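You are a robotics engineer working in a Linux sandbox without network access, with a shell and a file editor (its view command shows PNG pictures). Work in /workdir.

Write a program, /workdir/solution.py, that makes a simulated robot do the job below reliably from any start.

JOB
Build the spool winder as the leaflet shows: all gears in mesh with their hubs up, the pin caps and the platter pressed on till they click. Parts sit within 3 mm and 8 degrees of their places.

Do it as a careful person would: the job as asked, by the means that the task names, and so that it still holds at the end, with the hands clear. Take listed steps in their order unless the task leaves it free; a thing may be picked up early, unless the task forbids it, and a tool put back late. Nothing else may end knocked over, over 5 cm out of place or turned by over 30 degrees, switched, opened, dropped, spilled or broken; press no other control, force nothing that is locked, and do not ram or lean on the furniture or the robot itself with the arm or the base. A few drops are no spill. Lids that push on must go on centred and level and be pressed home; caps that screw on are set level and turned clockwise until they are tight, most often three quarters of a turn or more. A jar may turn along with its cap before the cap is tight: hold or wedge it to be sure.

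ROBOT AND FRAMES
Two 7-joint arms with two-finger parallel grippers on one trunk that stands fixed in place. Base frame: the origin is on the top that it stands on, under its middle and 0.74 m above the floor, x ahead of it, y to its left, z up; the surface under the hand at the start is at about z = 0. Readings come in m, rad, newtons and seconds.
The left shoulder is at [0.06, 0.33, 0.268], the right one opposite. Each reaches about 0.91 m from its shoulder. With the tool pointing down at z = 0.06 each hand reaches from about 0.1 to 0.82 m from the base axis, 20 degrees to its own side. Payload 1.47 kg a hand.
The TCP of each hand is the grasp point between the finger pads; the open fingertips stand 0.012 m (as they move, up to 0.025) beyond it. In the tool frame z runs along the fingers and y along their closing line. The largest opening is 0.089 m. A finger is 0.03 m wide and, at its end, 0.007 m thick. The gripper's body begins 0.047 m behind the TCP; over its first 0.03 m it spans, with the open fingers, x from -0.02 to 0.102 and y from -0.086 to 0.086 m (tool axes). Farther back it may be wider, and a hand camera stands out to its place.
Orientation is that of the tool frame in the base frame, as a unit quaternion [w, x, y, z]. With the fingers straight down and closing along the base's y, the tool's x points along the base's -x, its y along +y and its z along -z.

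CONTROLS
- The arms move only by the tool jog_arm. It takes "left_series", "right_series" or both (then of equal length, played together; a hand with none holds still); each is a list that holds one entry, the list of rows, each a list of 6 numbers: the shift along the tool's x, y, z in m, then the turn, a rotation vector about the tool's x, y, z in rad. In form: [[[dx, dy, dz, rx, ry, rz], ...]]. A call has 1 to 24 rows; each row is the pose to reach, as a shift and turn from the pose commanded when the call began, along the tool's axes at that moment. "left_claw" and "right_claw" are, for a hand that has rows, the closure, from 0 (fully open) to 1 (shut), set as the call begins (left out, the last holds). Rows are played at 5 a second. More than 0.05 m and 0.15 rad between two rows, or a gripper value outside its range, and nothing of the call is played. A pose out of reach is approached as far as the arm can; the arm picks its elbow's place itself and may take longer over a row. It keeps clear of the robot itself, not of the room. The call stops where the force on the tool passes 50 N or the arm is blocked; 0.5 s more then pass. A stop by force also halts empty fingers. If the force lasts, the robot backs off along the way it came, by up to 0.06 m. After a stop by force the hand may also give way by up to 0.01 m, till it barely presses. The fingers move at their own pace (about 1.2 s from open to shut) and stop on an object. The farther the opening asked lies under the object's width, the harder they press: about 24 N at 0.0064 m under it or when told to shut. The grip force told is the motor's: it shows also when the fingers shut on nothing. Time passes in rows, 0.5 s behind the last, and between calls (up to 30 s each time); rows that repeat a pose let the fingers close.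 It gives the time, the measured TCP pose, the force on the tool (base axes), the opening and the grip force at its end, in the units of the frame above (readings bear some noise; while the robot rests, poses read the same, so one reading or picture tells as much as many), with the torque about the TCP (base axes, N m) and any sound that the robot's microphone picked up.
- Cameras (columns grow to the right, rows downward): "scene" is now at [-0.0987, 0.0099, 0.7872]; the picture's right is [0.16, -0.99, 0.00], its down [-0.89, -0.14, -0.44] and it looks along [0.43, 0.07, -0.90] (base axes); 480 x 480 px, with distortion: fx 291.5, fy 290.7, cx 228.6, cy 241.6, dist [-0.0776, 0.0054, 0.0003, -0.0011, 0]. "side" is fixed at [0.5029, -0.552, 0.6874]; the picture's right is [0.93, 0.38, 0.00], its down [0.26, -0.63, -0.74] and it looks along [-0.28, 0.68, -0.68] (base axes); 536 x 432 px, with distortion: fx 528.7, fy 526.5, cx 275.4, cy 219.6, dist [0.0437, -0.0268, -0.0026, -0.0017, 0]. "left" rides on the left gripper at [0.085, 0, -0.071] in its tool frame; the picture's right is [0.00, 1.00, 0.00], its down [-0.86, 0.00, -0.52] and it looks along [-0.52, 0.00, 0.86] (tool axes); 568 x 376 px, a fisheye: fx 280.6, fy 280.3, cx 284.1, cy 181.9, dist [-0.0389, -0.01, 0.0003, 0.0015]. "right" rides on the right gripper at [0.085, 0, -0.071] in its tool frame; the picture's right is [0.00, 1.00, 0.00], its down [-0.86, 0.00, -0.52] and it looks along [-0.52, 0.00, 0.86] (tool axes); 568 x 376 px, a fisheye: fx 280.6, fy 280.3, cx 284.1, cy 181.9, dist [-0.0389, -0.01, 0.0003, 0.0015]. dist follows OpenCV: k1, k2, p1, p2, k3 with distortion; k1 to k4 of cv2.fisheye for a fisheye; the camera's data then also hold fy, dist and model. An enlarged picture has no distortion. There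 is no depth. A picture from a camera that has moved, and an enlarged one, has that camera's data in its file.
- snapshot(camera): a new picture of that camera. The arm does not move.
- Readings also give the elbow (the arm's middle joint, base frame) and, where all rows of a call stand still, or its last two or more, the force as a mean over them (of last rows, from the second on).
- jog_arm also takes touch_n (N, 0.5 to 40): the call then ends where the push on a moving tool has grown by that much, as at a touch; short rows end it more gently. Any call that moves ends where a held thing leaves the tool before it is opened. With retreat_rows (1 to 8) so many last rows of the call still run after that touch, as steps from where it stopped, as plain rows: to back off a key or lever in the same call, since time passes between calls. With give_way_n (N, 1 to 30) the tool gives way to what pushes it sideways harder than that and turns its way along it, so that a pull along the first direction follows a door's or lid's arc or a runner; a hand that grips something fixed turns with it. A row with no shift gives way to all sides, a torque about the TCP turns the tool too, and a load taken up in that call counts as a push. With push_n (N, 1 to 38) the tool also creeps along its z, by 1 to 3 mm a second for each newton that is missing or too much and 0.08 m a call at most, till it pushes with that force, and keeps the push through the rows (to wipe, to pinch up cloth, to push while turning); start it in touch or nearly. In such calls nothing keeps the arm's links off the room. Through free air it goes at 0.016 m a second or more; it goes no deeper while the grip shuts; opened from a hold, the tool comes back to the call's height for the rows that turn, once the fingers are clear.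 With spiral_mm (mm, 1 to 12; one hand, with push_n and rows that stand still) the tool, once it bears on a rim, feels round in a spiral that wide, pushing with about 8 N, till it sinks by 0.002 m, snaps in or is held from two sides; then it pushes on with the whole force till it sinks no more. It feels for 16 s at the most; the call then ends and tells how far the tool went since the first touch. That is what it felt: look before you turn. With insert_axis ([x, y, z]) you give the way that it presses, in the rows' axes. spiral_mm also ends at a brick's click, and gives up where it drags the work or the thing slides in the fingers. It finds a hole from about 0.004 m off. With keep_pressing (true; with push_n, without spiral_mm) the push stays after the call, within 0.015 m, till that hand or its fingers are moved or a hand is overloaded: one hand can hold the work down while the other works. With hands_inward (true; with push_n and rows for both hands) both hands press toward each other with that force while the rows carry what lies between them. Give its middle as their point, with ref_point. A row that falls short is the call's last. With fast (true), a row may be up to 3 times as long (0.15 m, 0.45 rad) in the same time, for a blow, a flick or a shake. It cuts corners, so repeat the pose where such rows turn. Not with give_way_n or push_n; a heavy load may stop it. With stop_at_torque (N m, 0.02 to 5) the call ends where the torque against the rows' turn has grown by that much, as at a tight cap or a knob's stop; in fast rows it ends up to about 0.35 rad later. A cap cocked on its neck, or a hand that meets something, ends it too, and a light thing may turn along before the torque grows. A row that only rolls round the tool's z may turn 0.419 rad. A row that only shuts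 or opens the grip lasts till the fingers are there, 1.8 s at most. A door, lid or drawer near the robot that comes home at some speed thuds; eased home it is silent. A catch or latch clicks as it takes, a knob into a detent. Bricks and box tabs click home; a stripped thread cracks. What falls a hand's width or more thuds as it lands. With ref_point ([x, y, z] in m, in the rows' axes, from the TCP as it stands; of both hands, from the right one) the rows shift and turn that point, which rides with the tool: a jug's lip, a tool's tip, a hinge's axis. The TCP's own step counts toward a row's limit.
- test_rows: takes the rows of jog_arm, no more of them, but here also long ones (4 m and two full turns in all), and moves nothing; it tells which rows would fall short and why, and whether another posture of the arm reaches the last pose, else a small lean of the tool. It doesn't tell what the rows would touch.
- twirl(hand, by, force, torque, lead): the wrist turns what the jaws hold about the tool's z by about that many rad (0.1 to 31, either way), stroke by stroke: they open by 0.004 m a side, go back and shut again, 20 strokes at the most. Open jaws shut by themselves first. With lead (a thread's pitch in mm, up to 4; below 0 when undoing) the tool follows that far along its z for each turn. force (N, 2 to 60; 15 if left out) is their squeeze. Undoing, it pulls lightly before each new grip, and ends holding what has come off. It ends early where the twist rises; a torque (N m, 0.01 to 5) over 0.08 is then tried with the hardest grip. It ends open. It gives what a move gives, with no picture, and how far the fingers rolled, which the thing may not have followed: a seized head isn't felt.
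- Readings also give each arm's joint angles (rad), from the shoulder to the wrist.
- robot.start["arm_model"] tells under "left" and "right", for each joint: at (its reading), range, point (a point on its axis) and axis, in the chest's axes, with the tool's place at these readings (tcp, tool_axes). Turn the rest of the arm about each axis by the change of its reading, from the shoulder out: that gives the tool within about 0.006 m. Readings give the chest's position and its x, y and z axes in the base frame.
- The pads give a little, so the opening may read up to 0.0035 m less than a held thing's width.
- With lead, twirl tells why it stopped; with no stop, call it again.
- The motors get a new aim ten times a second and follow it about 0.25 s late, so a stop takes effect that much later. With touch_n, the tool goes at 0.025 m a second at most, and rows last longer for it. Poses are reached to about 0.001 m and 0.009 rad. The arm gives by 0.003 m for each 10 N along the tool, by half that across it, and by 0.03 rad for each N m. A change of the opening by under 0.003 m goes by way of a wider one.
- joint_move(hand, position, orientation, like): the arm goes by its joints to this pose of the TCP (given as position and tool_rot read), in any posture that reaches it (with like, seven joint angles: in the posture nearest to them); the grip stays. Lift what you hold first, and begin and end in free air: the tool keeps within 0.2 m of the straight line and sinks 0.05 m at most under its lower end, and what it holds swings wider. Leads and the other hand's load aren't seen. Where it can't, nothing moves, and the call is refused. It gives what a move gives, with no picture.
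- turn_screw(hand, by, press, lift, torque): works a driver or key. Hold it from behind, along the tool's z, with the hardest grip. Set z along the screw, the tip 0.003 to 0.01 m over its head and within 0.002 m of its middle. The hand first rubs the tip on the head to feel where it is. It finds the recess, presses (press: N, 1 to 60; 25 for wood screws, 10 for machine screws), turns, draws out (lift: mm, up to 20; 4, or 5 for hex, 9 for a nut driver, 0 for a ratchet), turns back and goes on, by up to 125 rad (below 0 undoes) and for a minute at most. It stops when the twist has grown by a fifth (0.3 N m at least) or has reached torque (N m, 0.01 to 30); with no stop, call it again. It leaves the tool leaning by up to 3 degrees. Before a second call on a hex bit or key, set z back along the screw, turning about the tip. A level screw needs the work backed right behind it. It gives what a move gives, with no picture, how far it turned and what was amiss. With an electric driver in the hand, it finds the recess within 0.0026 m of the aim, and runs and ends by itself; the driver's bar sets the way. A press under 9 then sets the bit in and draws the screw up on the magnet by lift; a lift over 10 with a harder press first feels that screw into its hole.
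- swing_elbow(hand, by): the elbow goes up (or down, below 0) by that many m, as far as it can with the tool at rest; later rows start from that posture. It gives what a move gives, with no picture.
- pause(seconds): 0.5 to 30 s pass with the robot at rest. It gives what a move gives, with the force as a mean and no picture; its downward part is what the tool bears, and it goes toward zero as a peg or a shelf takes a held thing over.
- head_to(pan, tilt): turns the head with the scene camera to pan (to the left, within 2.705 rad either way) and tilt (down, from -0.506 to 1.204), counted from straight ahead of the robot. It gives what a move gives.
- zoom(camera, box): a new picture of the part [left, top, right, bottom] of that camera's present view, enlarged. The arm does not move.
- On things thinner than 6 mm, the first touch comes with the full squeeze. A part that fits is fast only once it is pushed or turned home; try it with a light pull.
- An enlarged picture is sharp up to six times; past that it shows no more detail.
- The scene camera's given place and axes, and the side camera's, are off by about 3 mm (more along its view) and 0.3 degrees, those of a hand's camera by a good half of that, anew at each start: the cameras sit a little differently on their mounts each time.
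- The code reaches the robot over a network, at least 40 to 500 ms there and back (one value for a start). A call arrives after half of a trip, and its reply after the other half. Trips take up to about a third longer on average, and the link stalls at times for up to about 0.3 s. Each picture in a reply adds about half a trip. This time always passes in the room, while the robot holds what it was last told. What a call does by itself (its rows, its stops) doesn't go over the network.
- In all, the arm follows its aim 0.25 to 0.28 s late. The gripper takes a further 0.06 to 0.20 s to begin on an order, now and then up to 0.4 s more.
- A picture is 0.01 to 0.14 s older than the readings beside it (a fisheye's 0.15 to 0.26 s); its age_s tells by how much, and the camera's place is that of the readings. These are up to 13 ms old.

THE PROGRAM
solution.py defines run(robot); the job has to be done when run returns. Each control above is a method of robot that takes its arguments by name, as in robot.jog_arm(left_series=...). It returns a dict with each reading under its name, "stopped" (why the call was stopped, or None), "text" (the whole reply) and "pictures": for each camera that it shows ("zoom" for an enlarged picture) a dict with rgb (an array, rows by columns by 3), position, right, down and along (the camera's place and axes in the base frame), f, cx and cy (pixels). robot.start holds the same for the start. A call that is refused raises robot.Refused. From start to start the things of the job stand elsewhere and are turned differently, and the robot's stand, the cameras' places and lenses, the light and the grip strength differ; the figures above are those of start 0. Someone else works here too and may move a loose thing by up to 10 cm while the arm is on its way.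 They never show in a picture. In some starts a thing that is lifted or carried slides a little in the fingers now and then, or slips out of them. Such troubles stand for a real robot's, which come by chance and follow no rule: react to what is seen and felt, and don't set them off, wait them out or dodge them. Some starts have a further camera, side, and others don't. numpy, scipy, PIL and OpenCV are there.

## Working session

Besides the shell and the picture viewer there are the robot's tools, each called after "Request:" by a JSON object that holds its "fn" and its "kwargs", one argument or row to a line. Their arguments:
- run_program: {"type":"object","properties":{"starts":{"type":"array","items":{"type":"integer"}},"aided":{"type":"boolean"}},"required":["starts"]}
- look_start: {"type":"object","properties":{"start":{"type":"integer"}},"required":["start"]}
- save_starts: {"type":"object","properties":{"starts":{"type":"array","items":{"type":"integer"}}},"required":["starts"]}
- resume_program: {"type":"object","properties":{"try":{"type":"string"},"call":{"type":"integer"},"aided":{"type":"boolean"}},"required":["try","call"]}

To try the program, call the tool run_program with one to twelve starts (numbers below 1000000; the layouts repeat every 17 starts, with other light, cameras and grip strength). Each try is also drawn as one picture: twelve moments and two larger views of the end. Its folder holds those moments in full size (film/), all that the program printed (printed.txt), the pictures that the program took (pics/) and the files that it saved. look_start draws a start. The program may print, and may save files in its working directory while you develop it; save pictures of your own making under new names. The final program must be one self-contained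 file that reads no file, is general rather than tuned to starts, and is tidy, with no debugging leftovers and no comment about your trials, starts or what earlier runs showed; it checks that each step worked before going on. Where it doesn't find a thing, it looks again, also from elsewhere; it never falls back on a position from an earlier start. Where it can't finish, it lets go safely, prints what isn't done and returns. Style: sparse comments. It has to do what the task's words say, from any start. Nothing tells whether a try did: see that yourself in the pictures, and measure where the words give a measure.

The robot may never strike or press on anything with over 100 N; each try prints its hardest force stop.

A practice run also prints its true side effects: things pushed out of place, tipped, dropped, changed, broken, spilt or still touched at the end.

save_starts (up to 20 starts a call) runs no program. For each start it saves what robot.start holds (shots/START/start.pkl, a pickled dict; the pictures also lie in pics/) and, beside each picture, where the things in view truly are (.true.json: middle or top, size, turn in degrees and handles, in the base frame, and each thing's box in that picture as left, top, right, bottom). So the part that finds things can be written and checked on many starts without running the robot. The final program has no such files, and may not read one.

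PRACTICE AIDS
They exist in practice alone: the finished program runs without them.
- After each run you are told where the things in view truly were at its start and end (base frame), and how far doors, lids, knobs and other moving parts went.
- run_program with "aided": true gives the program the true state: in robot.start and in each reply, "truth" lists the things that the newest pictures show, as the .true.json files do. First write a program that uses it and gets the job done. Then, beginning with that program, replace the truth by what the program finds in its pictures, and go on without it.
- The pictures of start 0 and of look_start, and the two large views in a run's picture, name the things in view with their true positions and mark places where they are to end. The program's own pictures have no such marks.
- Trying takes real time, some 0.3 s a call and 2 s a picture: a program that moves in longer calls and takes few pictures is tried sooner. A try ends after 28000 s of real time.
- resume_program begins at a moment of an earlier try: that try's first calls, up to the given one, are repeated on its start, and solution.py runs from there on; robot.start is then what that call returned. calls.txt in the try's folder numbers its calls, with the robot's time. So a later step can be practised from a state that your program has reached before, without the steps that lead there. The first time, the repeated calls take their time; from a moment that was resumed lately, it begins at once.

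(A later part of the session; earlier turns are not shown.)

```bash
cd /workdir && cat src/65_handle.py src/70_job.py
```

```text
# ---------------------------------------------------------------- handling

YAWS = np.radians(np.arange(0, 360, 15))
ROOMY, SLACK = 12 * MM, 5 * MM  # how much wider than a part the fingers open to take it and to let it go
AWKWARD = 12  # the cost of a stance from which a detour is better
LEANS = np.radians([0, -1, 1, -16, 16, -32, 32])


def grips(shape, pose, leans=(0,)):
    """Tool poses that grip a part from its top; a leaning hand holds it near the pads' lower corner."""
    poses = []
    for lean, yaw, side in product(leans, YAWS + bearing(pose[2]), {shape.grip_offset, -shape.grip_offset}):
        tips = pose @ downward(Z * (shape.grip_height + 7 * MM * abs(np.sin(lean))), yaw, lean)
        poses.append(tips @ shift([8 * MM * np.sign(lean), side, -fingertip(shape.grip_width)]))
    return poses


def righting_grips(part, lean):
    """Tool poses that grip across an overturned part, leaning over to where its top points."""
    yaws = bearing(part.pose[:3, 2]) + (YAWS if tilt_of(part.pose) > 3 else np.zeros(1))
    waist = apply(part.pose, Z * part.shape.bulk[0, 1] / 2)
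    depth = 2 * MM - fingertip(part.width())
    return [downward(waist, yaw + np.pi, lean) @ shift([14 * MM * np.sin(lean), 0, depth]) for yaw in yaws]


def release_pose(arm):
    """The tool pose that leaves the load at the origin, as upright and as low as the hand can bring it."""
    tool = inverse(arm.grasp)
    axis = np.cross(Z, tool[:3, 2])
    tool = turn(axis / (norm(axis) + 1e-9) * max(np.pi - tilt_of(tool) - 0.62, 0)) @ tool
    balls = hand_balls(arm.grip)
    tips = (apply(tool, balls[:, :3])[:, 2] - balls[:, 3]).min() - 2.5 * MM
    return shift(-Z * min(arm.load.shape.lowest(tool @ arm.grasp), tips)) @ tool


def rise(arm):
    if arm.pose[2, 3] < HOVER - 0.015:
        arm.move(arm.aim @ shift(-Z * 0.02), step=5 * MM)
        arm.move(above(arm.aim), step=0.02)


def let_go(arm, width):
    arm.load = None
    arm.jog(opening=width + SLACK)


class Handler(Scene):
    """Takes things up and puts them down."""

    def any_grip(self, part):
        """A stance to take up a part that is only to be set down again."""
        if part.is_overturned():
            choices = [righting_grips(part, lean) for lean in (0.8, 0.6, 0.3, 0, -0.3)]
        else:
            choices = [grips(part.shape, part.pose, LEANS)]
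        stances = []
        for rank, (room, goals) in enumerate(product((ROOMY, SLACK), choices)):
            stance = self.easiest(goals, part.width() + room, part)
            stances.append(stance._replace(cost=stance.cost + 6 * rank))
        return cheapest(stances)

    def pick(self, part, stance):
        arm, shape, planned = stance.arm, part.shape, part.middle()

        def goal():
            return shift(part.middle() - planned) @ stance.goal

        self.approach(stance)
        self.see_part(arm, part, 12 * MM)
        clear = shape.reach if part.is_overturned() else shape.height - shape.grip_height
        arm.move(goal() @ shift(-Z * (clear + 8 * MM)), step=0.015, opening=stance.opening)
        self.see_part(arm, part, 3 * MM if part.stands() else 6 * MM)
        arm.move(goal(), step=4 * MM, touch_n=5)
        arm.jog(opening=0)
        if abs(arm.opening - part.width()) > 4 * MM:
            arm.jog(opening=stance.opening)
            raise Trouble(f"the fingers missed the {shape.name}")
        self.loose.remove(part)
        self.link.clicked = False
        arm.load, arm.grasp, arm.grip = part, inverse(arm.pose) @ part.pose, arm.opening
        if part.stands():
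            self.see_load(arm, slide=0)
        else:
            arm.move(shift(Z * 0.02) @ arm.aim, step=4 * MM)
        arm.move(above(arm.aim), step=0.02)
        return arm

    def set_down(self, arm, takers):
        """Leaves the load on a free spot of the mat where one of some arms can take it up again."""
        shape, room, tool = arm.load.shape, self.room, release_pose(arm)
        width = arm.grip or 2 * shape.reach
        grid = np.array(list(product(np.arange(room.near + 0.03, room.far - 0.04, 0.03),
                                     np.arange(room.right + 0.06, room.left - 0.06, 0.03), [0])))
        space = np.min([thing.distance(grid + Z * 5 * MM) for thing in self.things()], 0) - shape.radius
        options = []
        for point in grid[np.argsort(self.random.random(len(grid)) * 0.02 - np.minimum(space, 0.05))[:16]]:
            stance = self.stance(arm, [upright(point, yaw) @ tool for yaw in YAWS[::2]], width + SLACK)
            if np.isfinite(stance.cost):
                part = Part(shape, stance.goal @ arm.grasp)
                goals = righting_grips(part, 0.8) if part.is_overturned() else grips(shape, shift(point))[::3]
                again = cheapest(self.stance(taker, goals, part.width() + ROOMY) for taker in takers)
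                stance = stance._replace(cost=stance.cost + min(again.cost, 50))
            options.append(stance)
        stance = cheapest(options)
        self.approach(stance)
        arm.move(shift(Z * 0.015) @ stance.goal, step=0.015)
        arm.jog(shift(-Z * 0.03) @ arm.aim, step=1.5 * MM, touch_n=3)
        if not arm.stopped:
            raise Trouble("no support was felt")
        part = Part(shape, stance.goal @ arm.grasp)
        let_go(arm, width)
        rise(arm)
        return part

    def way_for_base(self):
        """The slide that best frees the parts near the base; what lies under it passes between its side walls."""
        lying = [(part.middle(), part.shape.radius) for part in self.loose if part.middle()[2] < DECK]
        lying += [(self.base.middle(), DECK_HALF)] * bool(self.missing())
        points, radii = map(np.array, zip(*lying))
        under = self.base.distance(points) < 0
        fixed = [*self.bounds, MAST[0], *map(column, SHOULDERS.values())]
        options = []
        for way in heading(yaw_of(self.base.pose) + YAWS[::12 if under.any() else 2]):
            for move in np.outer(np.arange(0.02, 0.2, 0.01), way):
                middle, spaces = self.base.middle() + move, self.base.distance(points - move) - radii
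                room = min(obstacle(middle) for obstacle in fixed) - BASE.radius
                if min([room, middle[0] - 0.1, *spaces[~under]]) < 5 * MM:
                    break
                options.append((move, np.minimum(spaces, 0.05).sum() + min(room, 0.15) / 3 - norm(move) / 10))
        if not options:
            raise Trouble("the base is hemmed in")
        return shift(best_fit(options)[0])

    def drag_base(self):
        """Slides the base, by a pin, to where there is more room."""
        goals = [goal for pin in PINS for goal in grips(BASE, self.base.pose @ shift(pin))]
        stance = self.easiest(goals, BASE.grip_width + ROOMY, self.base)
        arm, planned, move = stance.arm, self.base.pose, self.way_for_base()
        if not np.isfinite(stance.cost) or self.stance(arm, [move @ stance.goal], 0.02, self.base).cost > 50:
            raise Trouble("the base cannot be moved")
        self.approach(stance)
        self.see_base(arm, 10 * MM)
        arm.move(self.base.pose @ inverse(planned) @ stance.goal, step=5 * MM, opening=stance.opening, touch_n=5)
        arm.jog(opening=0)
        arm.jog(move @ arm.aim, step=5 * MM, touch_n=15)
        self.base_known = False
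        let_go(arm, BASE.grip_width)
        rise(arm)


# ---------------------------------------------------------------- the job

Step = namedtuple("Step", "shape seats entry")  # entry: the height at which the part meets what guides it
STEPS = [Step(SUN, [Z * DECK], 72 * MM), Step(BUSH, PINS + Z * DECK, PIN_TOP), Step(PLANET, PINS + Z * DECK, PIN_TOP),
         Step(CAP, PINS + Z * 75 * MM, PIN_TOP), Step(RING, [Z * DECK], 87 * MM), Step(PLATTER, [Z * 82 * MM], 88 * MM)]
HOME = 3 * MM  # how near to its seat a part counts as on


def lower(arm, goal):
    """Feels down to a pose, over the bump of a bevel; returns how far short of it the tool stays."""
    for _ in range(3):
        before = arm.pose[2, 3]
        arm.jog(shift(-Z * 3 * MM) @ goal, step=2 * MM, touch_n=6)
        if arm.pose[2, 3] < goal[2, 3] + 1.5 * MM or arm.pose[2, 3] > before - MM:
            break
    return arm.pose[2, 3] - goal[2, 3]


def feel_height(arm, rim):
    """A load that has come to stand on a rim tells how far along the camera's line of sight it is."""
    load = arm.pose @ arm.grasp
    if abs(rim - load[2, 3]) < 3.5 * MM:
        arm.grasp = inverse(arm.pose) @ onto(rim, arm.load.shape, load, origin(arm.camera.pose))


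def push_home(arm):
    for force in (8, 12, 18):
        if not arm.link.clicked:
            arm.jog(rest=6, push_n=force)
    return arm.link.clicked


def insert(arm, place):
    """Lowers the load onto its seat, twisting a gear whose teeth meet others; tells whether it got there."""
    shape, goal = arm.load.shape, place @ inverse(arm.grasp)
    short = lower(arm, goal)
    for twist in np.array([0.25, -0.25, 0.5]) * shape.pitch if shape in (PLANET, RING) else ():
        if HOME < short < 13 * MM:
            turned = turn_about(origin(place), Z * twist) @ goal
            arm.move(shift(Z * (short + 4 * MM)) @ goal, step=2 * MM)
            arm.move(shift(Z * (short + 4 * MM)) @ turned)
            short = lower(arm, turned)
    if shape is CAP:
        return arm.link.clicked or short < HOME and push_home(arm)
    return short < HOME or shape is PLATTER and arm.link.clicked


def press(arm, part):
    """Presses the middle of a part's top with the fingertips."""
    opening = part.shape.radius / 5
    top = downward(apply(part.pose, Z * (part.shape.height + fingertip(opening))), yaw_of(arm.aim))
    arm.move(shift(Z * 0.012) @ top, step=8 * MM)
    arm.jog(opening=opening)
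    lower(arm, top)
    push_home(arm)
    arm.move(shift(Z * 0.02) @ top, step=4 * MM)


class Builder(Handler):
    def build(self):
        setbacks = 0
        while (step := self.next_step()) and setbacks < 12:
            try:
                self.advance(step)
                setbacks, self.whim, self.snags = 0, 0, []
            except Trouble as trouble:
                print(f"{step.shape.name}: {trouble}")
                kind = type(trouble)
                if kind in (Refusal, Bump) and self.latest:
                    self.snags.append(self.latest)
                self.whim, setbacks = setbacks, setbacks + (3 if kind is Missing else 1)
                self.back_off(keep=setbacks % 2)
                if kind in (Blocked, Missing) and setbacks % 2 == 0 and self.base_known and not self.holder():
                    with suppress(Trouble):
                        self.drag_base()
                    self.back_off(keep=False)
        if not step:
            self.centre()

    def advance(self, step):
        """Fits one more part, after finding what it needs and standing up what has fallen."""
        if not self.room:
            self.see_room()
        for _ in range(6):
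            if {BASE, step.shape} & set(self.missing()):
                self.survey()
            if not self.base_known:
                raise Missing("the base was not found")
            fallen = next((part for part in self.loose if not part.stands()), None)
            if self.holder() or not fallen:
                return self.mount(self.holder() or self.fetch(step), step)
            place = nearest(self.places(step), fallen.pose)
            miss = inverse(place) @ fallen.pose
            if fallen.shape is step.shape and norm(origin(miss)) < 6 * MM and norm(rotvec_of(miss)) < 0.14:
                stance = self.easiest(grips(step.shape, place), fallen.width() + SLACK, fallen)
                self.approach(stance)
                self.see_part(stance.arm, fallen, 6 * MM)
                self.loose.remove(fallen)
                return self.finish(stance.arm, fallen, inverse(self.base.pose) @ place)
            self.fall = self.set_down(self.pick(fallen, self.any_grip(fallen)), self.arms).pose
        raise Trouble("a fallen part would not stand up")

    def back_off(self, keep):
        """Lifts the hands clear. A part that left the pads unfelt may be caught behind them: it is let out on the mat."""
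        for arm in self.arms * 2:
            with suppress(Trouble):
                if arm.load and not arm.grip and (arm.stopped or arm.pose[2, 3] < 0.13 or not arm.load.shape.is_small):
                    self.fall = arm.pose
                    let_go(arm, arm.load.shape.grip_width)
                rise(arm)
                if arm.load and not (keep and arm.grip and tilt_of(arm.grasp) > 3):
                    self.fall = self.set_down(arm, self.arms).pose

    def holder(self):
        return next((arm for arm in self.arms if arm.load), None)

    def free_seats(self, step):
        taken = [origin(part.pose) for part in self.fitted if part.shape is step.shape]
        return [seat for seat in step.seats if all(norm(seat - point) > 0.02 for point in taken)]

    def next_step(self):
        return next((step for step in STEPS if self.free_seats(step)), None)

    def seat_yaws(self, shape):
        """The turns, in the base's frame, at which a part meshes, or has its windows over the caps."""
        def phase(kind):
            return np.angle(sum(np.exp(12j * yaw_of(part.pose)) for part in self.fitted if part.shape is kind)) / 12

        first = {PLANET: -phase(SUN), RING: phase(PLANET) / 3}.get(shape, 0) + shape.pitch / 2
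        return first + np.arange(0, 6.28, shape.pitch) if shape.pitch else YAWS

    def places(self, step):
        return [self.base.pose @ upright(seat, yaw) for seat in self.free_seats(step) for yaw in self.seat_yaws(step.shape)]

    def fetch(self, step):
        """Gets a part into a hand that can mount it, by way of a better spot if need be; returns that arm."""
        shape = step.shape
        goals = [grip for seat in self.free_seats(step) for grip in grips(shape, self.base.pose @ shift(seat))]
        mounting = {arm: self.stance(arm, goals, shape.grip_width + SLACK).cost for arm in self.arms}
        mounter = min(mounting, key=mounting.get)
        cost, part, stance = self.best_pick(shape, mounting)
        if cost > mounting[mounter] + AWKWARD:
            detour = self.any_grip(part)
            if detour.cost + mounting[mounter] + AWKWARD / 2 < cost:
                self.loose.append(self.set_down(self.pick(part, detour), [mounter]))
                cost, part, stance = self.best_pick(shape, mounting)
        return self.pick(part, stance._replace(cost=cost))

    def best_pick(self, shape, surcharges):
        options = []
        for part, (arm, surcharge) in product(self.loose, surcharges.items()):
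            if part.shape is shape:
                stance = self.stance(arm, grips(shape, part.pose), shape.grip_width + ROOMY, part)
                options.append((stance.cost + surcharge, part, stance))
        if not options:
            raise Missing(f"no {shape.name} was found")
        return min(options, key=lambda option: option[0])

    def mount(self, arm, step):
        stance = self.stance(arm, [place @ inverse(arm.grasp) for place in self.places(step)], arm.grip + SLACK)
        self.approach(stance)
        place = self.line_up(arm, step, stance.goal @ arm.grasp, 10 * MM)
        for _ in range(3):
            place = self.line_up(arm, step, place, 3 * MM)
            if insert(arm, place):
                let_go(arm, arm.grip)
                return self.finish(arm, Part(step.shape, place), inverse(self.base.pose) @ place)
            feel_height(arm, step.entry)
            arm.move(shift(Z * (step.entry + 6 * MM - (arm.pose @ arm.grasp)[2, 3])) @ arm.aim, step=4 * MM)
        raise Trouble(f"the {step.shape.name} did not go on")

    def line_up(self, arm, step, place, span):
        """Holds the load just over its place as the pictures now show both; returns that place."""
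        self.see_load(arm)
        self.see_base(arm, span)
        place = nearest(self.places(step), place)
        if step.shape is PLATTER:
            place[:2, 3] = apply(self.base.pose, origin(self.fitted[-1].pose) / 2)[:2]
        arm.move(shift(Z * (step.entry + 6 * MM - place[2, 3])) @ place @ inverse(arm.grasp), step=8 * MM, rest=1)
        return place

    def finish(self, arm, part, seat):
        """Counts a part as fitted if it has clicked where it must, and else if it shows on its seat."""
        shape, snaps = part.shape, part.shape in (CAP, PLATTER)
        if snaps and not self.link.clicked:
            press(arm, part)
        rise(arm)
        if snaps and not self.link.clicked:
            self.loose.append(part)
            self.pick(part, self.any_grip(part))
            raise Trouble(f"the {shape.name} did not click")
        self.fitted.append(Part(shape, seat))
        view = self.see_base(arm, 4 * MM)
        pose, quality = locate(view, shape, self.base.pose @ seat, shape.radius / 20, shape.pitch / 4, HOME)
        if not snaps and (quality < 0.5 * SURE[shape] or abs(pose[2, 3] - seat[2, 3]) > HOME):
            self.fall = self.base.pose @ self.fitted.pop().pose
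            raise Trouble(f"the {shape.name} is not home")
        if shape is RING:
            self.fitted[-1].pose = inverse(self.base.pose) @ locate(view, shape, self.base.pose @ seat, 2 * MM)[0]

    def centre(self):
        """Ring and platter have some play in the mesh: if they are off the middle, they are slid back by the hub."""
        platter = self.fitted[-1]
        for _ in range(3):
            seat = self.base.pose @ shift(Z * platter.pose[2, 3])
            diagonal = [seat @ turn(Z * np.pi / 4) @ grip for grip in grips(PLATTER, np.eye(4))[::6]]
            stance = self.easiest(diagonal, PLATTER.grip_width + ROOMY)
            self.approach(stance)
            arm = stance.arm
            view = self.see_base(arm, 4 * MM)
            deck = locate(view, BASE, self.base.pose, 2 * MM, 0)[0]
            pose = locate(view, PLATTER, self.base.pose @ platter.pose, 4 * MM)[0]
            off = origin(pose - deck) * (1, 1, 0)
            if norm(off) < HOME / 2:
                return
            arm.move(shift(origin(pose - seat) * (1, 1, 0)) @ stance.goal, step=5 * MM, opening=stance.opening, touch_n=5)
            arm.jog(opening=0)
            arm.jog(shift(-off) @ arm.aim, step=0.5 * MM, rest=2)
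            let_go(arm, PLATTER.grip_width)
            rise(arm)


def run(robot):
    builder = Builder(Link(robot))
    try:
        builder.build()
    except Exception as error:
        print(f"stopped by {error!r}")
    builder.back_off(keep=False)
    with suppress(Trouble):
        builder.stand_back()
    for step in STEPS:
        if left := len(builder.free_seats(step)):
            print(f"not done: {left} x {step.shape.name}")
```

```bash
cd /workdir && cat src/00_head.py src/10_shapes.py src/20_fit.py
```

```text
"""Builds the spool winder: sun gear, bushes, planets, pin caps, ring gear, platter."""

import re
from collections import namedtuple
from contextlib import suppress
from itertools import islice, product

import cv2
import numpy as np
from scipy.spatial import ConvexHull
from scipy.spatial.distance import cdist
from scipy.spatial.transform import Rotation

MM = 0.001
X, Y, Z = np.eye(3)


class Trouble(Exception):
    """A step did not work."""


class Bump(Trouble):
    """An arm met something."""


class Missing(Trouble):
    """A thing is nowhere to be seen."""


class Refusal(Trouble):
    """The robot cannot do what it is asked."""


class Blocked(Refusal):
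    """No hand has room at a place."""


# ---------------------------------------------------------------- poses (4 x 4)


def wrap(angle, period=2 * np.pi):
    return (angle + period / 2) % period - period / 2


def norm(v):
    return np.linalg.norm(v, axis=-1)


def heading(angle):
    return np.stack([np.cos(angle), np.sin(angle), np.zeros_like(angle)], -1)


def bearing(v):
    return np.arctan2(v[..., 1], v[..., 0])


def shift(v):
    pose = np.eye(4)
    pose[:3, 3] = v
    return pose


def turn(rotvec):
    pose = np.eye(4)
    pose[:3, :3] = cv2.Rodrigues(np.asarray(rotvec, float))[0]
    return pose


def turn_about(point, rotvec):
    return shift(point) @ turn(rotvec) @ shift(-point)


def inverse(pose):
    out = np.eye(4)
    out[:3, :3] = pose[:3, :3].T
    out[:3, 3] = -pose[:3, 3] @ pose[:3, :3]
    return out


def apply(pose, points):
    return points @ pose[:3, :3].T + pose[:3, 3]


def origin(pose):
    return pose[:3, 3].copy()


def rotvec_of(pose):
    return Rotation.from_matrix(pose[:3, :3]).as_rotvec()


def yaw_of(pose):
    return bearing(pose[:3, 0])


def tilt_of(pose):
    return np.arccos(np.clip(pose[2, 2], -1, 1))


def upright(point, yaw=0.0):
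    return shift(point) @ turn(Z * yaw)


def downward(point, yaw, pitch=0.0):
    """Tool pose with the fingers down and the hand camera on the side that yaw points to."""
    return upright(point, yaw) @ turn(X * np.pi) @ turn(Y * pitch)


# ---------------------------------------------------------------- shapes (given in mm)


def along_line(a, b, step):
    n = max(1, round(norm(b - a) / step))
    points = a + np.outer((np.arange(n) + 0.5) / n, b - a)
    return np.hstack([points, np.tile((b - a) / norm(b - a), (n, 1))])


class Lathe:
    """A turned solid, from its (radius, height) outline."""

    CELL = 0.1 * MM

    def __init__(self, outline, centre=(0, 0, 0)):
        self.outline = np.array(outline) * MM
        self.centre = np.array(centre, float)
        cells = np.round(self.outline / self.CELL).astype(np.int32)
        section = np.zeros(cells.max(0)[::-1] + 3, np.uint8)
        self.section = cv2.erode(cv2.fillPoly(section, [cells], 1), np.ones((3, 3))) > 0
        self.section[0] = False

    def edges(self, eye, step):
        eye, found = eye - self.centre, []
        for (r, z), (r1, z1) in zip(self.outline, np.roll(self.outline, -1, 0)):
            if r > 0:
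                a = np.linspace(0, 2 * np.pi, max(16, round(2 * np.pi * r / step)), endpoint=False)
                found.append(np.hstack([heading(a) * r + Z * z, heading(a + np.pi / 2)]))
            if z1 > z and r > 0:
                cos = (r + (r1 - r) * (eye[2] - z) / (z1 - z)) / (norm(eye[:2]) + 1e-9)
                for side in (1, -1) if abs(cos) < 1 else ():
                    out = heading(bearing(eye) + side * np.arccos(cos))
                    found.append(along_line(out * r + Z * z, out * r1 + Z * z1, step))
        return np.vstack(found) + np.r_[self.centre, 0, 0, 0]

    def contains(self, points):
        points = (points - self.centre) / self.CELL
        row = np.clip(points[:, 2] + 0.5, 0, self.section.shape[0] - 1)
        column = np.minimum(np.hypot(points[:, 0], points[:, 1]) + 0.5, self.section.shape[1] - 1)
        return self.section[row.astype(int), column.astype(int)]


class Block:
    """A convex solid, repeated count times round the z axis."""

    def __init__(self, corners, count=1):
        hull = ConvexHull(np.array(list(corners)) * MM)
        self.planes, self.pitch = np.unique(hull.equations.round(6), axis=0), 2 * np.pi / count
        sharp = [
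            hull.points[np.intersect1d(hull.simplices[i], hull.simplices[j])]
            for i, neighbours in enumerate(hull.neighbors)
            for j in neighbours
            if i < j and hull.equations[i, :3] @ hull.equations[j, :3] < 0.8
        ]
        self.lines = [apply(turn(Z * k * self.pitch), line) for k in range(count) for line in sharp]
        self.samples = {}

    def edges(self, _eye, step):
        if step not in self.samples:
            self.samples[step] = np.vstack([along_line(a, b, step) for a, b in self.lines])
        return self.samples[step]

    def contains(self, points):
        folded = heading(wrap(bearing(points), self.pitch)) * norm(points[:, :2])[:, None] + points * Z
        return (folded @ self.planes[:, :3].T + self.planes[:, 3] < -0.05 * MM).all(1)


class Slab:
    """A square block with a rounded rim, which shows a sharp edge only where it turns from the eye."""

    def __init__(self, half, height, rounding):
        self.core, self.rounding = np.array([half - rounding, 0, height - rounding]), rounding

    def edges(self, eye, step):
        found = []
        for side in (turn(Z * k * np.pi / 2) for k in range(4)):
            sight = self.core - apply(inverse(side), eye)
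            if sight[0] > -self.rounding:
                middle = self.core + self.rounding * np.cross(sight, Y) / norm(sight[::2])
                found.append(along_line(*apply(side, middle + np.outer((-1, 1), Y * self.core[0])), step))
        return np.vstack(found)

    def contains(self, points):
        return (abs(points) < self.core[[0, 0, 2]] + self.rounding / 2).all(1)


class Shape:
    """A rigid thing that stands on z = 0 and looks the same after a turn by pitch.

    bulk lists the (radius, height) of cylinders that enclose it. hold tells how it is gripped: the
    width between the pads, the height of the fingertips and their distance from its axis.
    """

    def __init__(self, name, pieces, bulk, hold, count=0):
        self.name, self.pieces, self.bulk = name, pieces, np.array(bulk) * MM
        self.radius, self.height = self.bulk.max(0)
        self.grip_width, self.grip_height, self.grip_offset = np.array(hold) * MM
        self.pitch = 2 * np.pi / count if count else 0.0
        self.middle = Z * self.height / 2
        self.reach = np.hypot(self.radius, self.height / 2)
        self.step = min(self.radius / 12, 2.5 * MM)
        self.is_small = self.radius < 0.03

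    def members(self, pose):
        return [(self, pose)]

    def lowest(self, pose):
        return pose[2, 3] + (self.bulk @ (-norm(pose[:2, 2]), min(pose[2, 2], 0))).min()

    def edges(self, pose, eye, screens=()):
        """Points and tangents, in the shape's frame, of the edges that show from eye."""
        local = apply(inverse(pose), eye)
        edges = np.vstack([piece.edges(local, self.step) for piece in self.pieces])
        for shape, at in [(self, pose), *screens]:
            edges = edges[~shape.hides(at, apply(pose, edges[:, :3]), eye)]
        return edges

    def hides(self, pose, points, eye):
        points, eye = apply(inverse(pose), points), apply(inverse(pose), eye)
        rays = (eye - points) / norm(eye - points)[:, None]
        nearest = ((self.middle - points) * rays).sum(1)
        hidden = norm(points + rays * np.maximum(nearest, 0)[:, None] - self.middle) < self.reach
        depth = np.maximum(nearest[hidden, None] - self.reach, 0.3 * MM) + 2 * self.reach * np.linspace(0, 1, 60) ** 1.5
        probes = (points[hidden, None] + rays[hidden, None] * depth[..., None]).reshape(-1, 3)
        inside = (probes[:, 2] > 0) & (probes[:, 2] < self.height) & (norm(probes[:, :2]) < self.radius)
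        inside[inside] = np.any([piece.contains(probes[inside]) for piece in self.pieces], 0)
        hidden[hidden] = inside.reshape(depth.shape).any(1)
        return hidden


class Assembly(Shape):
    """A shape together with the (shape, pose) of the things fitted to it, whose edges count less."""

    def __init__(self, carrier, fitted):
        vars(self).update(vars(carrier))
        self.parts = [(carrier, np.eye(4)), *fitted]

    def members(self, pose):
        return [(shape, pose @ at) for shape, at in self.parts]

    def edges(self, pose, eye, screens=()):
        found, members = [], self.members(pose)
        for k, (shape, at) in enumerate(self.parts):
            edges = shape.edges(pose @ at, eye, [*screens, *members[:k], *members[k + 1:]])[::5 if k else 1]
            found.append(np.hstack([apply(at, edges[:, :3]), edges[:, 3:] @ at[:3, :3].T]))
        return np.vstack(found)


def crown(bore, radius, height, bevel):
    return [(radius, height - bevel), (radius - bevel, height), (bore + bevel, height), (bore, height - bevel)]


def tube(bore, radius, height, bevel):
    return Lathe([(bore, 0), (radius, 0), *crown(bore, radius, height, bevel)])


def teeth(flank, count, eaves, ridge):
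    """Teeth with a roof-shaped top, from the (radius, half width) points of a flank."""
    corners = [(r, side * w, z) for r, w in flank for side in (1, -1) for z in (0, eaves)]
    return Block(corners + [(flank[0][0], 0, ridge), (flank[-1][0], 0, ridge)], count)


def gear(name, bore, hub):
    body = Lathe([(bore, 0), (11.6, 0), (11.6, 8.3), (10.9, 9), (hub, 9), *crown(bore, hub, 19, 0.7)])
    pieces = [body, teeth([(10.5, 1), (14.8, 1.4), (17.25, 0.45)], 12, 7.3, 9.1)]
    return Shape(name, pieces, [(17.25, 9), (hub, 19)], (2 * hub, 11, 0), 12)


DECK, DECK_HALF, PIN_TOP = 54 * MM, 66 * MM, 81 * MM
PINS = heading(np.radians([60, 180, 300])) * 30 * MM

BASE = Shape("base", [Slab(DECK_HALF, DECK, 2 * MM), Lathe([(0, 54), (2.5, 54), (2.5, 70.6), (1.5, 72), (0, 72)]),
                      *[Lathe([(0, 54), (4, 54), (4, 79), (2.7, 81), (0, 81)], pin) for pin in PINS]],
             [(94, 54), (34, 81)], (18, 76, 0), 1)
SUN = gear("sun gear", 2.85, 8)
PLANET = gear("planet gear", 6.35, 10.5)
BUSH = Shape("bush", [tube(4.4, 5.9, 20, 0.4)], [(6, 20)], (12, 10, 0))
CAP = Shape("pin cap", [Lathe([(0, 7), (4.4, 7), (4.4, 0), (9, 0), (9, 8.75), (9, 10.75), (8, 12), (0, 12)])],
            [(9, 12)], (18, 3, 0))
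RING = Shape("ring gear", [tube(47.9, 53.6, 34, 0.7), teeth([(43.15, 1.2), (48.2, 2.15)], 36, 8.2, 10.75)],
             [(54, 34)], (8, 20, 49.5), 36)
PLATTER = Shape("platter", [Lathe([(43.75, 6.5), (61, 6.5), (61, 9), (43.75, 9)]),
                            Lathe([(0, 9), (25, 9), (25, 40), (20.7, 48), (0, 48)]),
                            Block(product((20, 45), (-5, 5), (6.5, 9)), 6)],
                [(61, 9), (25, 48)], (50, 18, 0), 6)


# ---------------------------------------------------------------- fitting shapes to pictures

CONTRAST = 0.1
RESTS = np.radians([0, 88, 125, 180])  # the tilts at which a small part comes to rest


class View:
    """An enlarged picture; screens are the (shape, pose) of things that may hide others in it."""

    def __init__(self, picture, pose, screens=()):
        self.rgb, self.pose, self.screens = np.asarray(picture["rgb"]), pose, list(screens)
        self.focal, self.centre = picture["f"], np.array([picture["cx"], picture["cy"]])
        self.log = np.log(self.rgb.astype(np.float32) + 12)
        self.slopes = {}

    def project(self, points):
        local = apply(inverse(self.pose), points)
        return local[..., :2] / np.maximum(local[..., 2:], MM) * self.focal + self.centre

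    def on_level(self, pixels, z):
        """Where the rays through these pixels meet the height z."""
        flat = (np.asarray(pixels, float) - self.centre) / self.focal
        rays = np.concatenate([flat, np.ones_like(flat[..., :1])], -1) @ self.pose[:3, :3].T
        return origin(self.pose) + rays * (z - self.pose[2, 3]) / np.minimum(rays[..., 2:], -1e-3)

    def shows(self, pixels, border=4):
        return ((pixels > border) & (pixels < np.array(self.rgb.shape[1::-1]) - 1 - border)).all(-1)

    def pixel_size(self, point):
        return max(apply(inverse(self.pose), point)[2], 0.02) / self.focal

    def shrunk(self, scale):
        rgb = cv2.resize(self.rgb, None, fx=scale, fy=scale, interpolation=cv2.INTER_AREA)
        cx, cy = (self.centre + 0.5) * scale - 0.5
        return View({"rgb": rgb, "f": self.focal * scale, "cx": cx, "cy": cy}, self.pose, self.screens)

    def slope(self, blur):
        """Colour gradient along columns and rows, scaled to the height of a step edge."""
        if blur not in self.slopes:
            smooth = cv2.GaussianBlur(self.log, (0, 0), blur)
            self.slopes[blur] = [cv2.Sobel(smooth, -1, *d, scale=0.31 * np.hypot(blur, 1)) for d in ((1, 0), (0, 1))]
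        return self.slopes[blur]

    def outline(self, shape, pose, whole=False):
        """The visible edge points of a shape, with their pixels and their normals in the picture."""
        edges = shape.edges(pose, origin(self.pose), [s for s in self.screens if not (whole or same_thing(s, shape, pose))])
        pixels = self.project(apply(pose, edges[:, :3]))
        ahead = self.project(apply(pose, edges[:, :3] + 0.1 * MM * edges[:, 3:])) - pixels
        normals = ahead[:, ::-1] * [1, -1] / (norm(ahead)[:, None] + 1e-12)
        seen = np.flatnonzero(self.shows(pixels) | whole)
        if tilt_of(pose) > 0.2:  # rims that show edge-on fall on one line, which is to count once
            cells = np.round(pixels[seen] * self.pixel_size(origin(pose)) / shape.step)
            seen = seen[np.unique(cells @ (1, 1j), return_index=True)[1]]
        return edges[seen, :3], pixels[seen], normals[seen]

    def exposure(self, shape, pose):
        """The share of a shape's outline that is neither hidden by others nor outside the picture."""
        return len(self.outline(shape, pose)[0]) / max(len(self.outline(shape, pose, whole=True)[0]), 1)


def same_thing(screen, shape, pose):
    return any(screen[0] is kind and norm(origin(screen[1] - at)) < 1.4 * kind.radius for kind, at in shape.members(pose))


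def camera_pose(picture):
    pose = shift(picture["position"])
    pose[:3, :3] = Rotation.from_matrix(np.array([picture[k] for k in ("right", "down", "along")]).T).as_matrix()
    return pose


def sample(image, pixels):
    return cv2.remap(image, pixels.astype(np.float32), None, cv2.INTER_LINEAR)


def search(view, shape, pose, span, swing=0.0, ways=(X, Y)):
    """The pose within span along two ways, and within swing about its axis, whose outline fits best."""
    size = view.pixel_size(origin(pose))
    blur = round(max(1.2, span / size / 10), 1)
    gx, gy = view.slope(blur)
    power = (gx * gx + gy * gy).sum(2) + CONTRAST**2
    lie = np.dstack([(gx * gx - gy * gy).sum(2) / power, 2 * (gx * gy).sum(2) / power])
    steps = np.linspace(-span, span, 2 * int(np.ceil(span / size / blur)) + 1)
    moves = np.array(list(product(steps, steps)))
    turns = int(min(8, np.ceil(swing * shape.radius / size / blur / 1.5)))
    best = (-1, pose)
    for angle in np.linspace(-swing, swing, 2 * turns + 1):
        trial = pose @ turn(Z * angle)
        points, pixels, normals = view.outline(shape, trial)
        if len(points) < 20:
            continue
        flow = np.array([view.project(apply(trial, points) + way * MM) - pixels for way in ways]) / MM
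        seen = sample(lie, pixels + np.tensordot(moves, flow, 1))
        wanted = np.stack([normals[:, 0] ** 2 - normals[:, 1] ** 2, 2 * normals.prod(1)], 1)
        scores = seen.reshape(len(moves), -1) @ wanted.ravel().astype(np.float32) / len(points)
        if scores.max() > best[0]:
            best = (scores.max(), shift(moves[scores.argmax()] @ np.array(ways)) @ trial)
    if blur > 2.5:
        return search(view, shape, best[1], 2 * blur * size, min(swing, 3 * blur * size / shape.radius), ways)
    return best[1]


def match_edges(view, shape, pose, reach):
    """Pairs each outline point with the picture's nearest edge; the weights tell how clear that is."""
    points, pixels, normals = view.outline(shape, pose)
    if len(points) < 20:
        return points, pixels, normals, np.zeros(len(points))
    offsets = np.arange(-reach - 0.5, reach + 1, 0.5)
    gx, gy = (sample(g, pixels[:, None] + normals[:, None] * offsets[:, None]) for g in view.slope(1.0))
    nx, ny = normals.T[:, :, None, None]
    across, along = norm(gx * nx + gy * ny), norm(gx * ny - gy * nx)[:, 1:-1]
    before, here, after = across[:, :-2], across[:, 1:-1], across[:, 2:]
    clear = np.maximum(here**2 - 4 * along**2, 0) / (here**2 + CONTRAST**2) * (here >= before) * (here > after)
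    peak = offsets[1:-1] + 0.25 * np.clip((after - before) / np.maximum(2 * here - before - after, 1e-6), -1, 1)
    pick = np.arange(len(points)), (clear * np.exp(-1.5 * (peak / reach) ** 2)).argmax(1)
    return points, pixels + normals * peak[pick][:, None], normals, clear[pick]


def refine(view, shape, pose, spread):
    """Least-squares fit; spread tells how far the pose may be off along and about x, y and z.

    Returns the pose and the share of the outline that lies on edges.
    """
    pivot, x = apply(pose, shape.middle), np.zeros(6)

    def posed(x):
        move = x * spread
        return shift(move[:3]) @ turn_about(pivot, move[3:]) @ pose

    def misses(x):
        return ((view.project(apply(posed(x), points)) - pixels) * normals).sum(1)

    for reach in (4, 3, 2, 2):
        points, pixels, normals, clear = match_edges(view, shape, posed(x), reach)
        for _ in range(3):
            miss = misses(x)
            slopes = np.array([misses(x + 0.01 * unit) - miss for unit in np.eye(6)]) / 0.01
            weighted = slopes * clear / (1 + (3 * miss / reach) ** 2) / 10
            x = x - np.linalg.solve(weighted @ slopes.T + np.eye(6), weighted @ miss + x)
    return posed(x), (clear * np.exp(-0.5 * (misses(x) / 1.2) ** 2)).sum() / max(len(clear), 20)


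def leeway(shape, across=3 * MM, height=0.0, tilt=0.0):
    return np.array([across, across, height, tilt, tilt, 0.1 if shape.pitch else 0])


def locate(view, shape, pose, span, swing=None, height=0.3 * MM):
    """Finds a resting thing near a pose; returns its pose and the quality of the fit."""
    pose = search(view, shape, pose, span, shape.pitch / 2 if swing is None else swing)
    return refine(view, shape, pose, leeway(shape, height=height))


def track(view, shape, pose, span, swing, spread):
    """The best fit of a thing that has stayed where it was, or moved a little, or moved by up to span."""
    starts = [pose, *(search(view, shape, pose, reach, swing) for reach in (span / 3, span))]
    return best_fit(refine(view, shape, start, spread) for start in starts)


def best_fit(fits):
    return max(fits, key=lambda fit: fit[1])


def onto(level, shape, pose, eye):
    """Moves a pose along the line of sight till the part rests on a level."""
    sight = apply(pose, shape.middle) - eye
    return shift(sight * (level - shape.lowest(pose)) / sight[2]) @ pose


def freedom(propped):
    return np.repeat([0.02, 0.2], 3) if propped else np.array([0.02, 0.02, MM, 0.02, 0.02, 0.2])


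def locate_fallen(view, shape, middle, propped):
    """Finds a part that rests on the table on any side, or is propped up in any way.

    Many starts are tried in a coarse picture, the best of them in finer ones.
    """
    tilts = np.linspace(0, np.pi, 9) if propped else RESTS
    poses = [upright(middle, yaw) @ turn(Y * tilt) @ shift(-shape.middle)
             for tilt in (tilts if shape.is_small else np.unique(tilts[::2] / 3 * propped))
             for yaw in np.linspace(0, 2 * np.pi, 1 + round(15 * np.sin(tilt)), endpoint=False)]
    poses = [pose if propped else onto(0, shape, pose, origin(view.pose)) for pose in poses]
    for finer, span, count in ((1, 0.5, 16), (1.5, 0, 10), (2.5, 0.1, 6), (4, 0, 1)):
        level = view.shrunk(min(24 * finer * view.pixel_size(middle) / shape.reach, 1))
        poses = [search(level, shape, pose, span * shape.reach, shape.pitch / 3) if span else pose for pose in poses]
        fits = [refine(level, shape, pose, freedom(propped)) for pose in poses]
        fits = sorted(((pose, quality * level.exposure(shape, pose) ** 0.5) for pose, quality in fits), key=lambda fit: -fit[1])
        poses = [pose for pose, _ in fits[:count]]
    return fits[0]
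```

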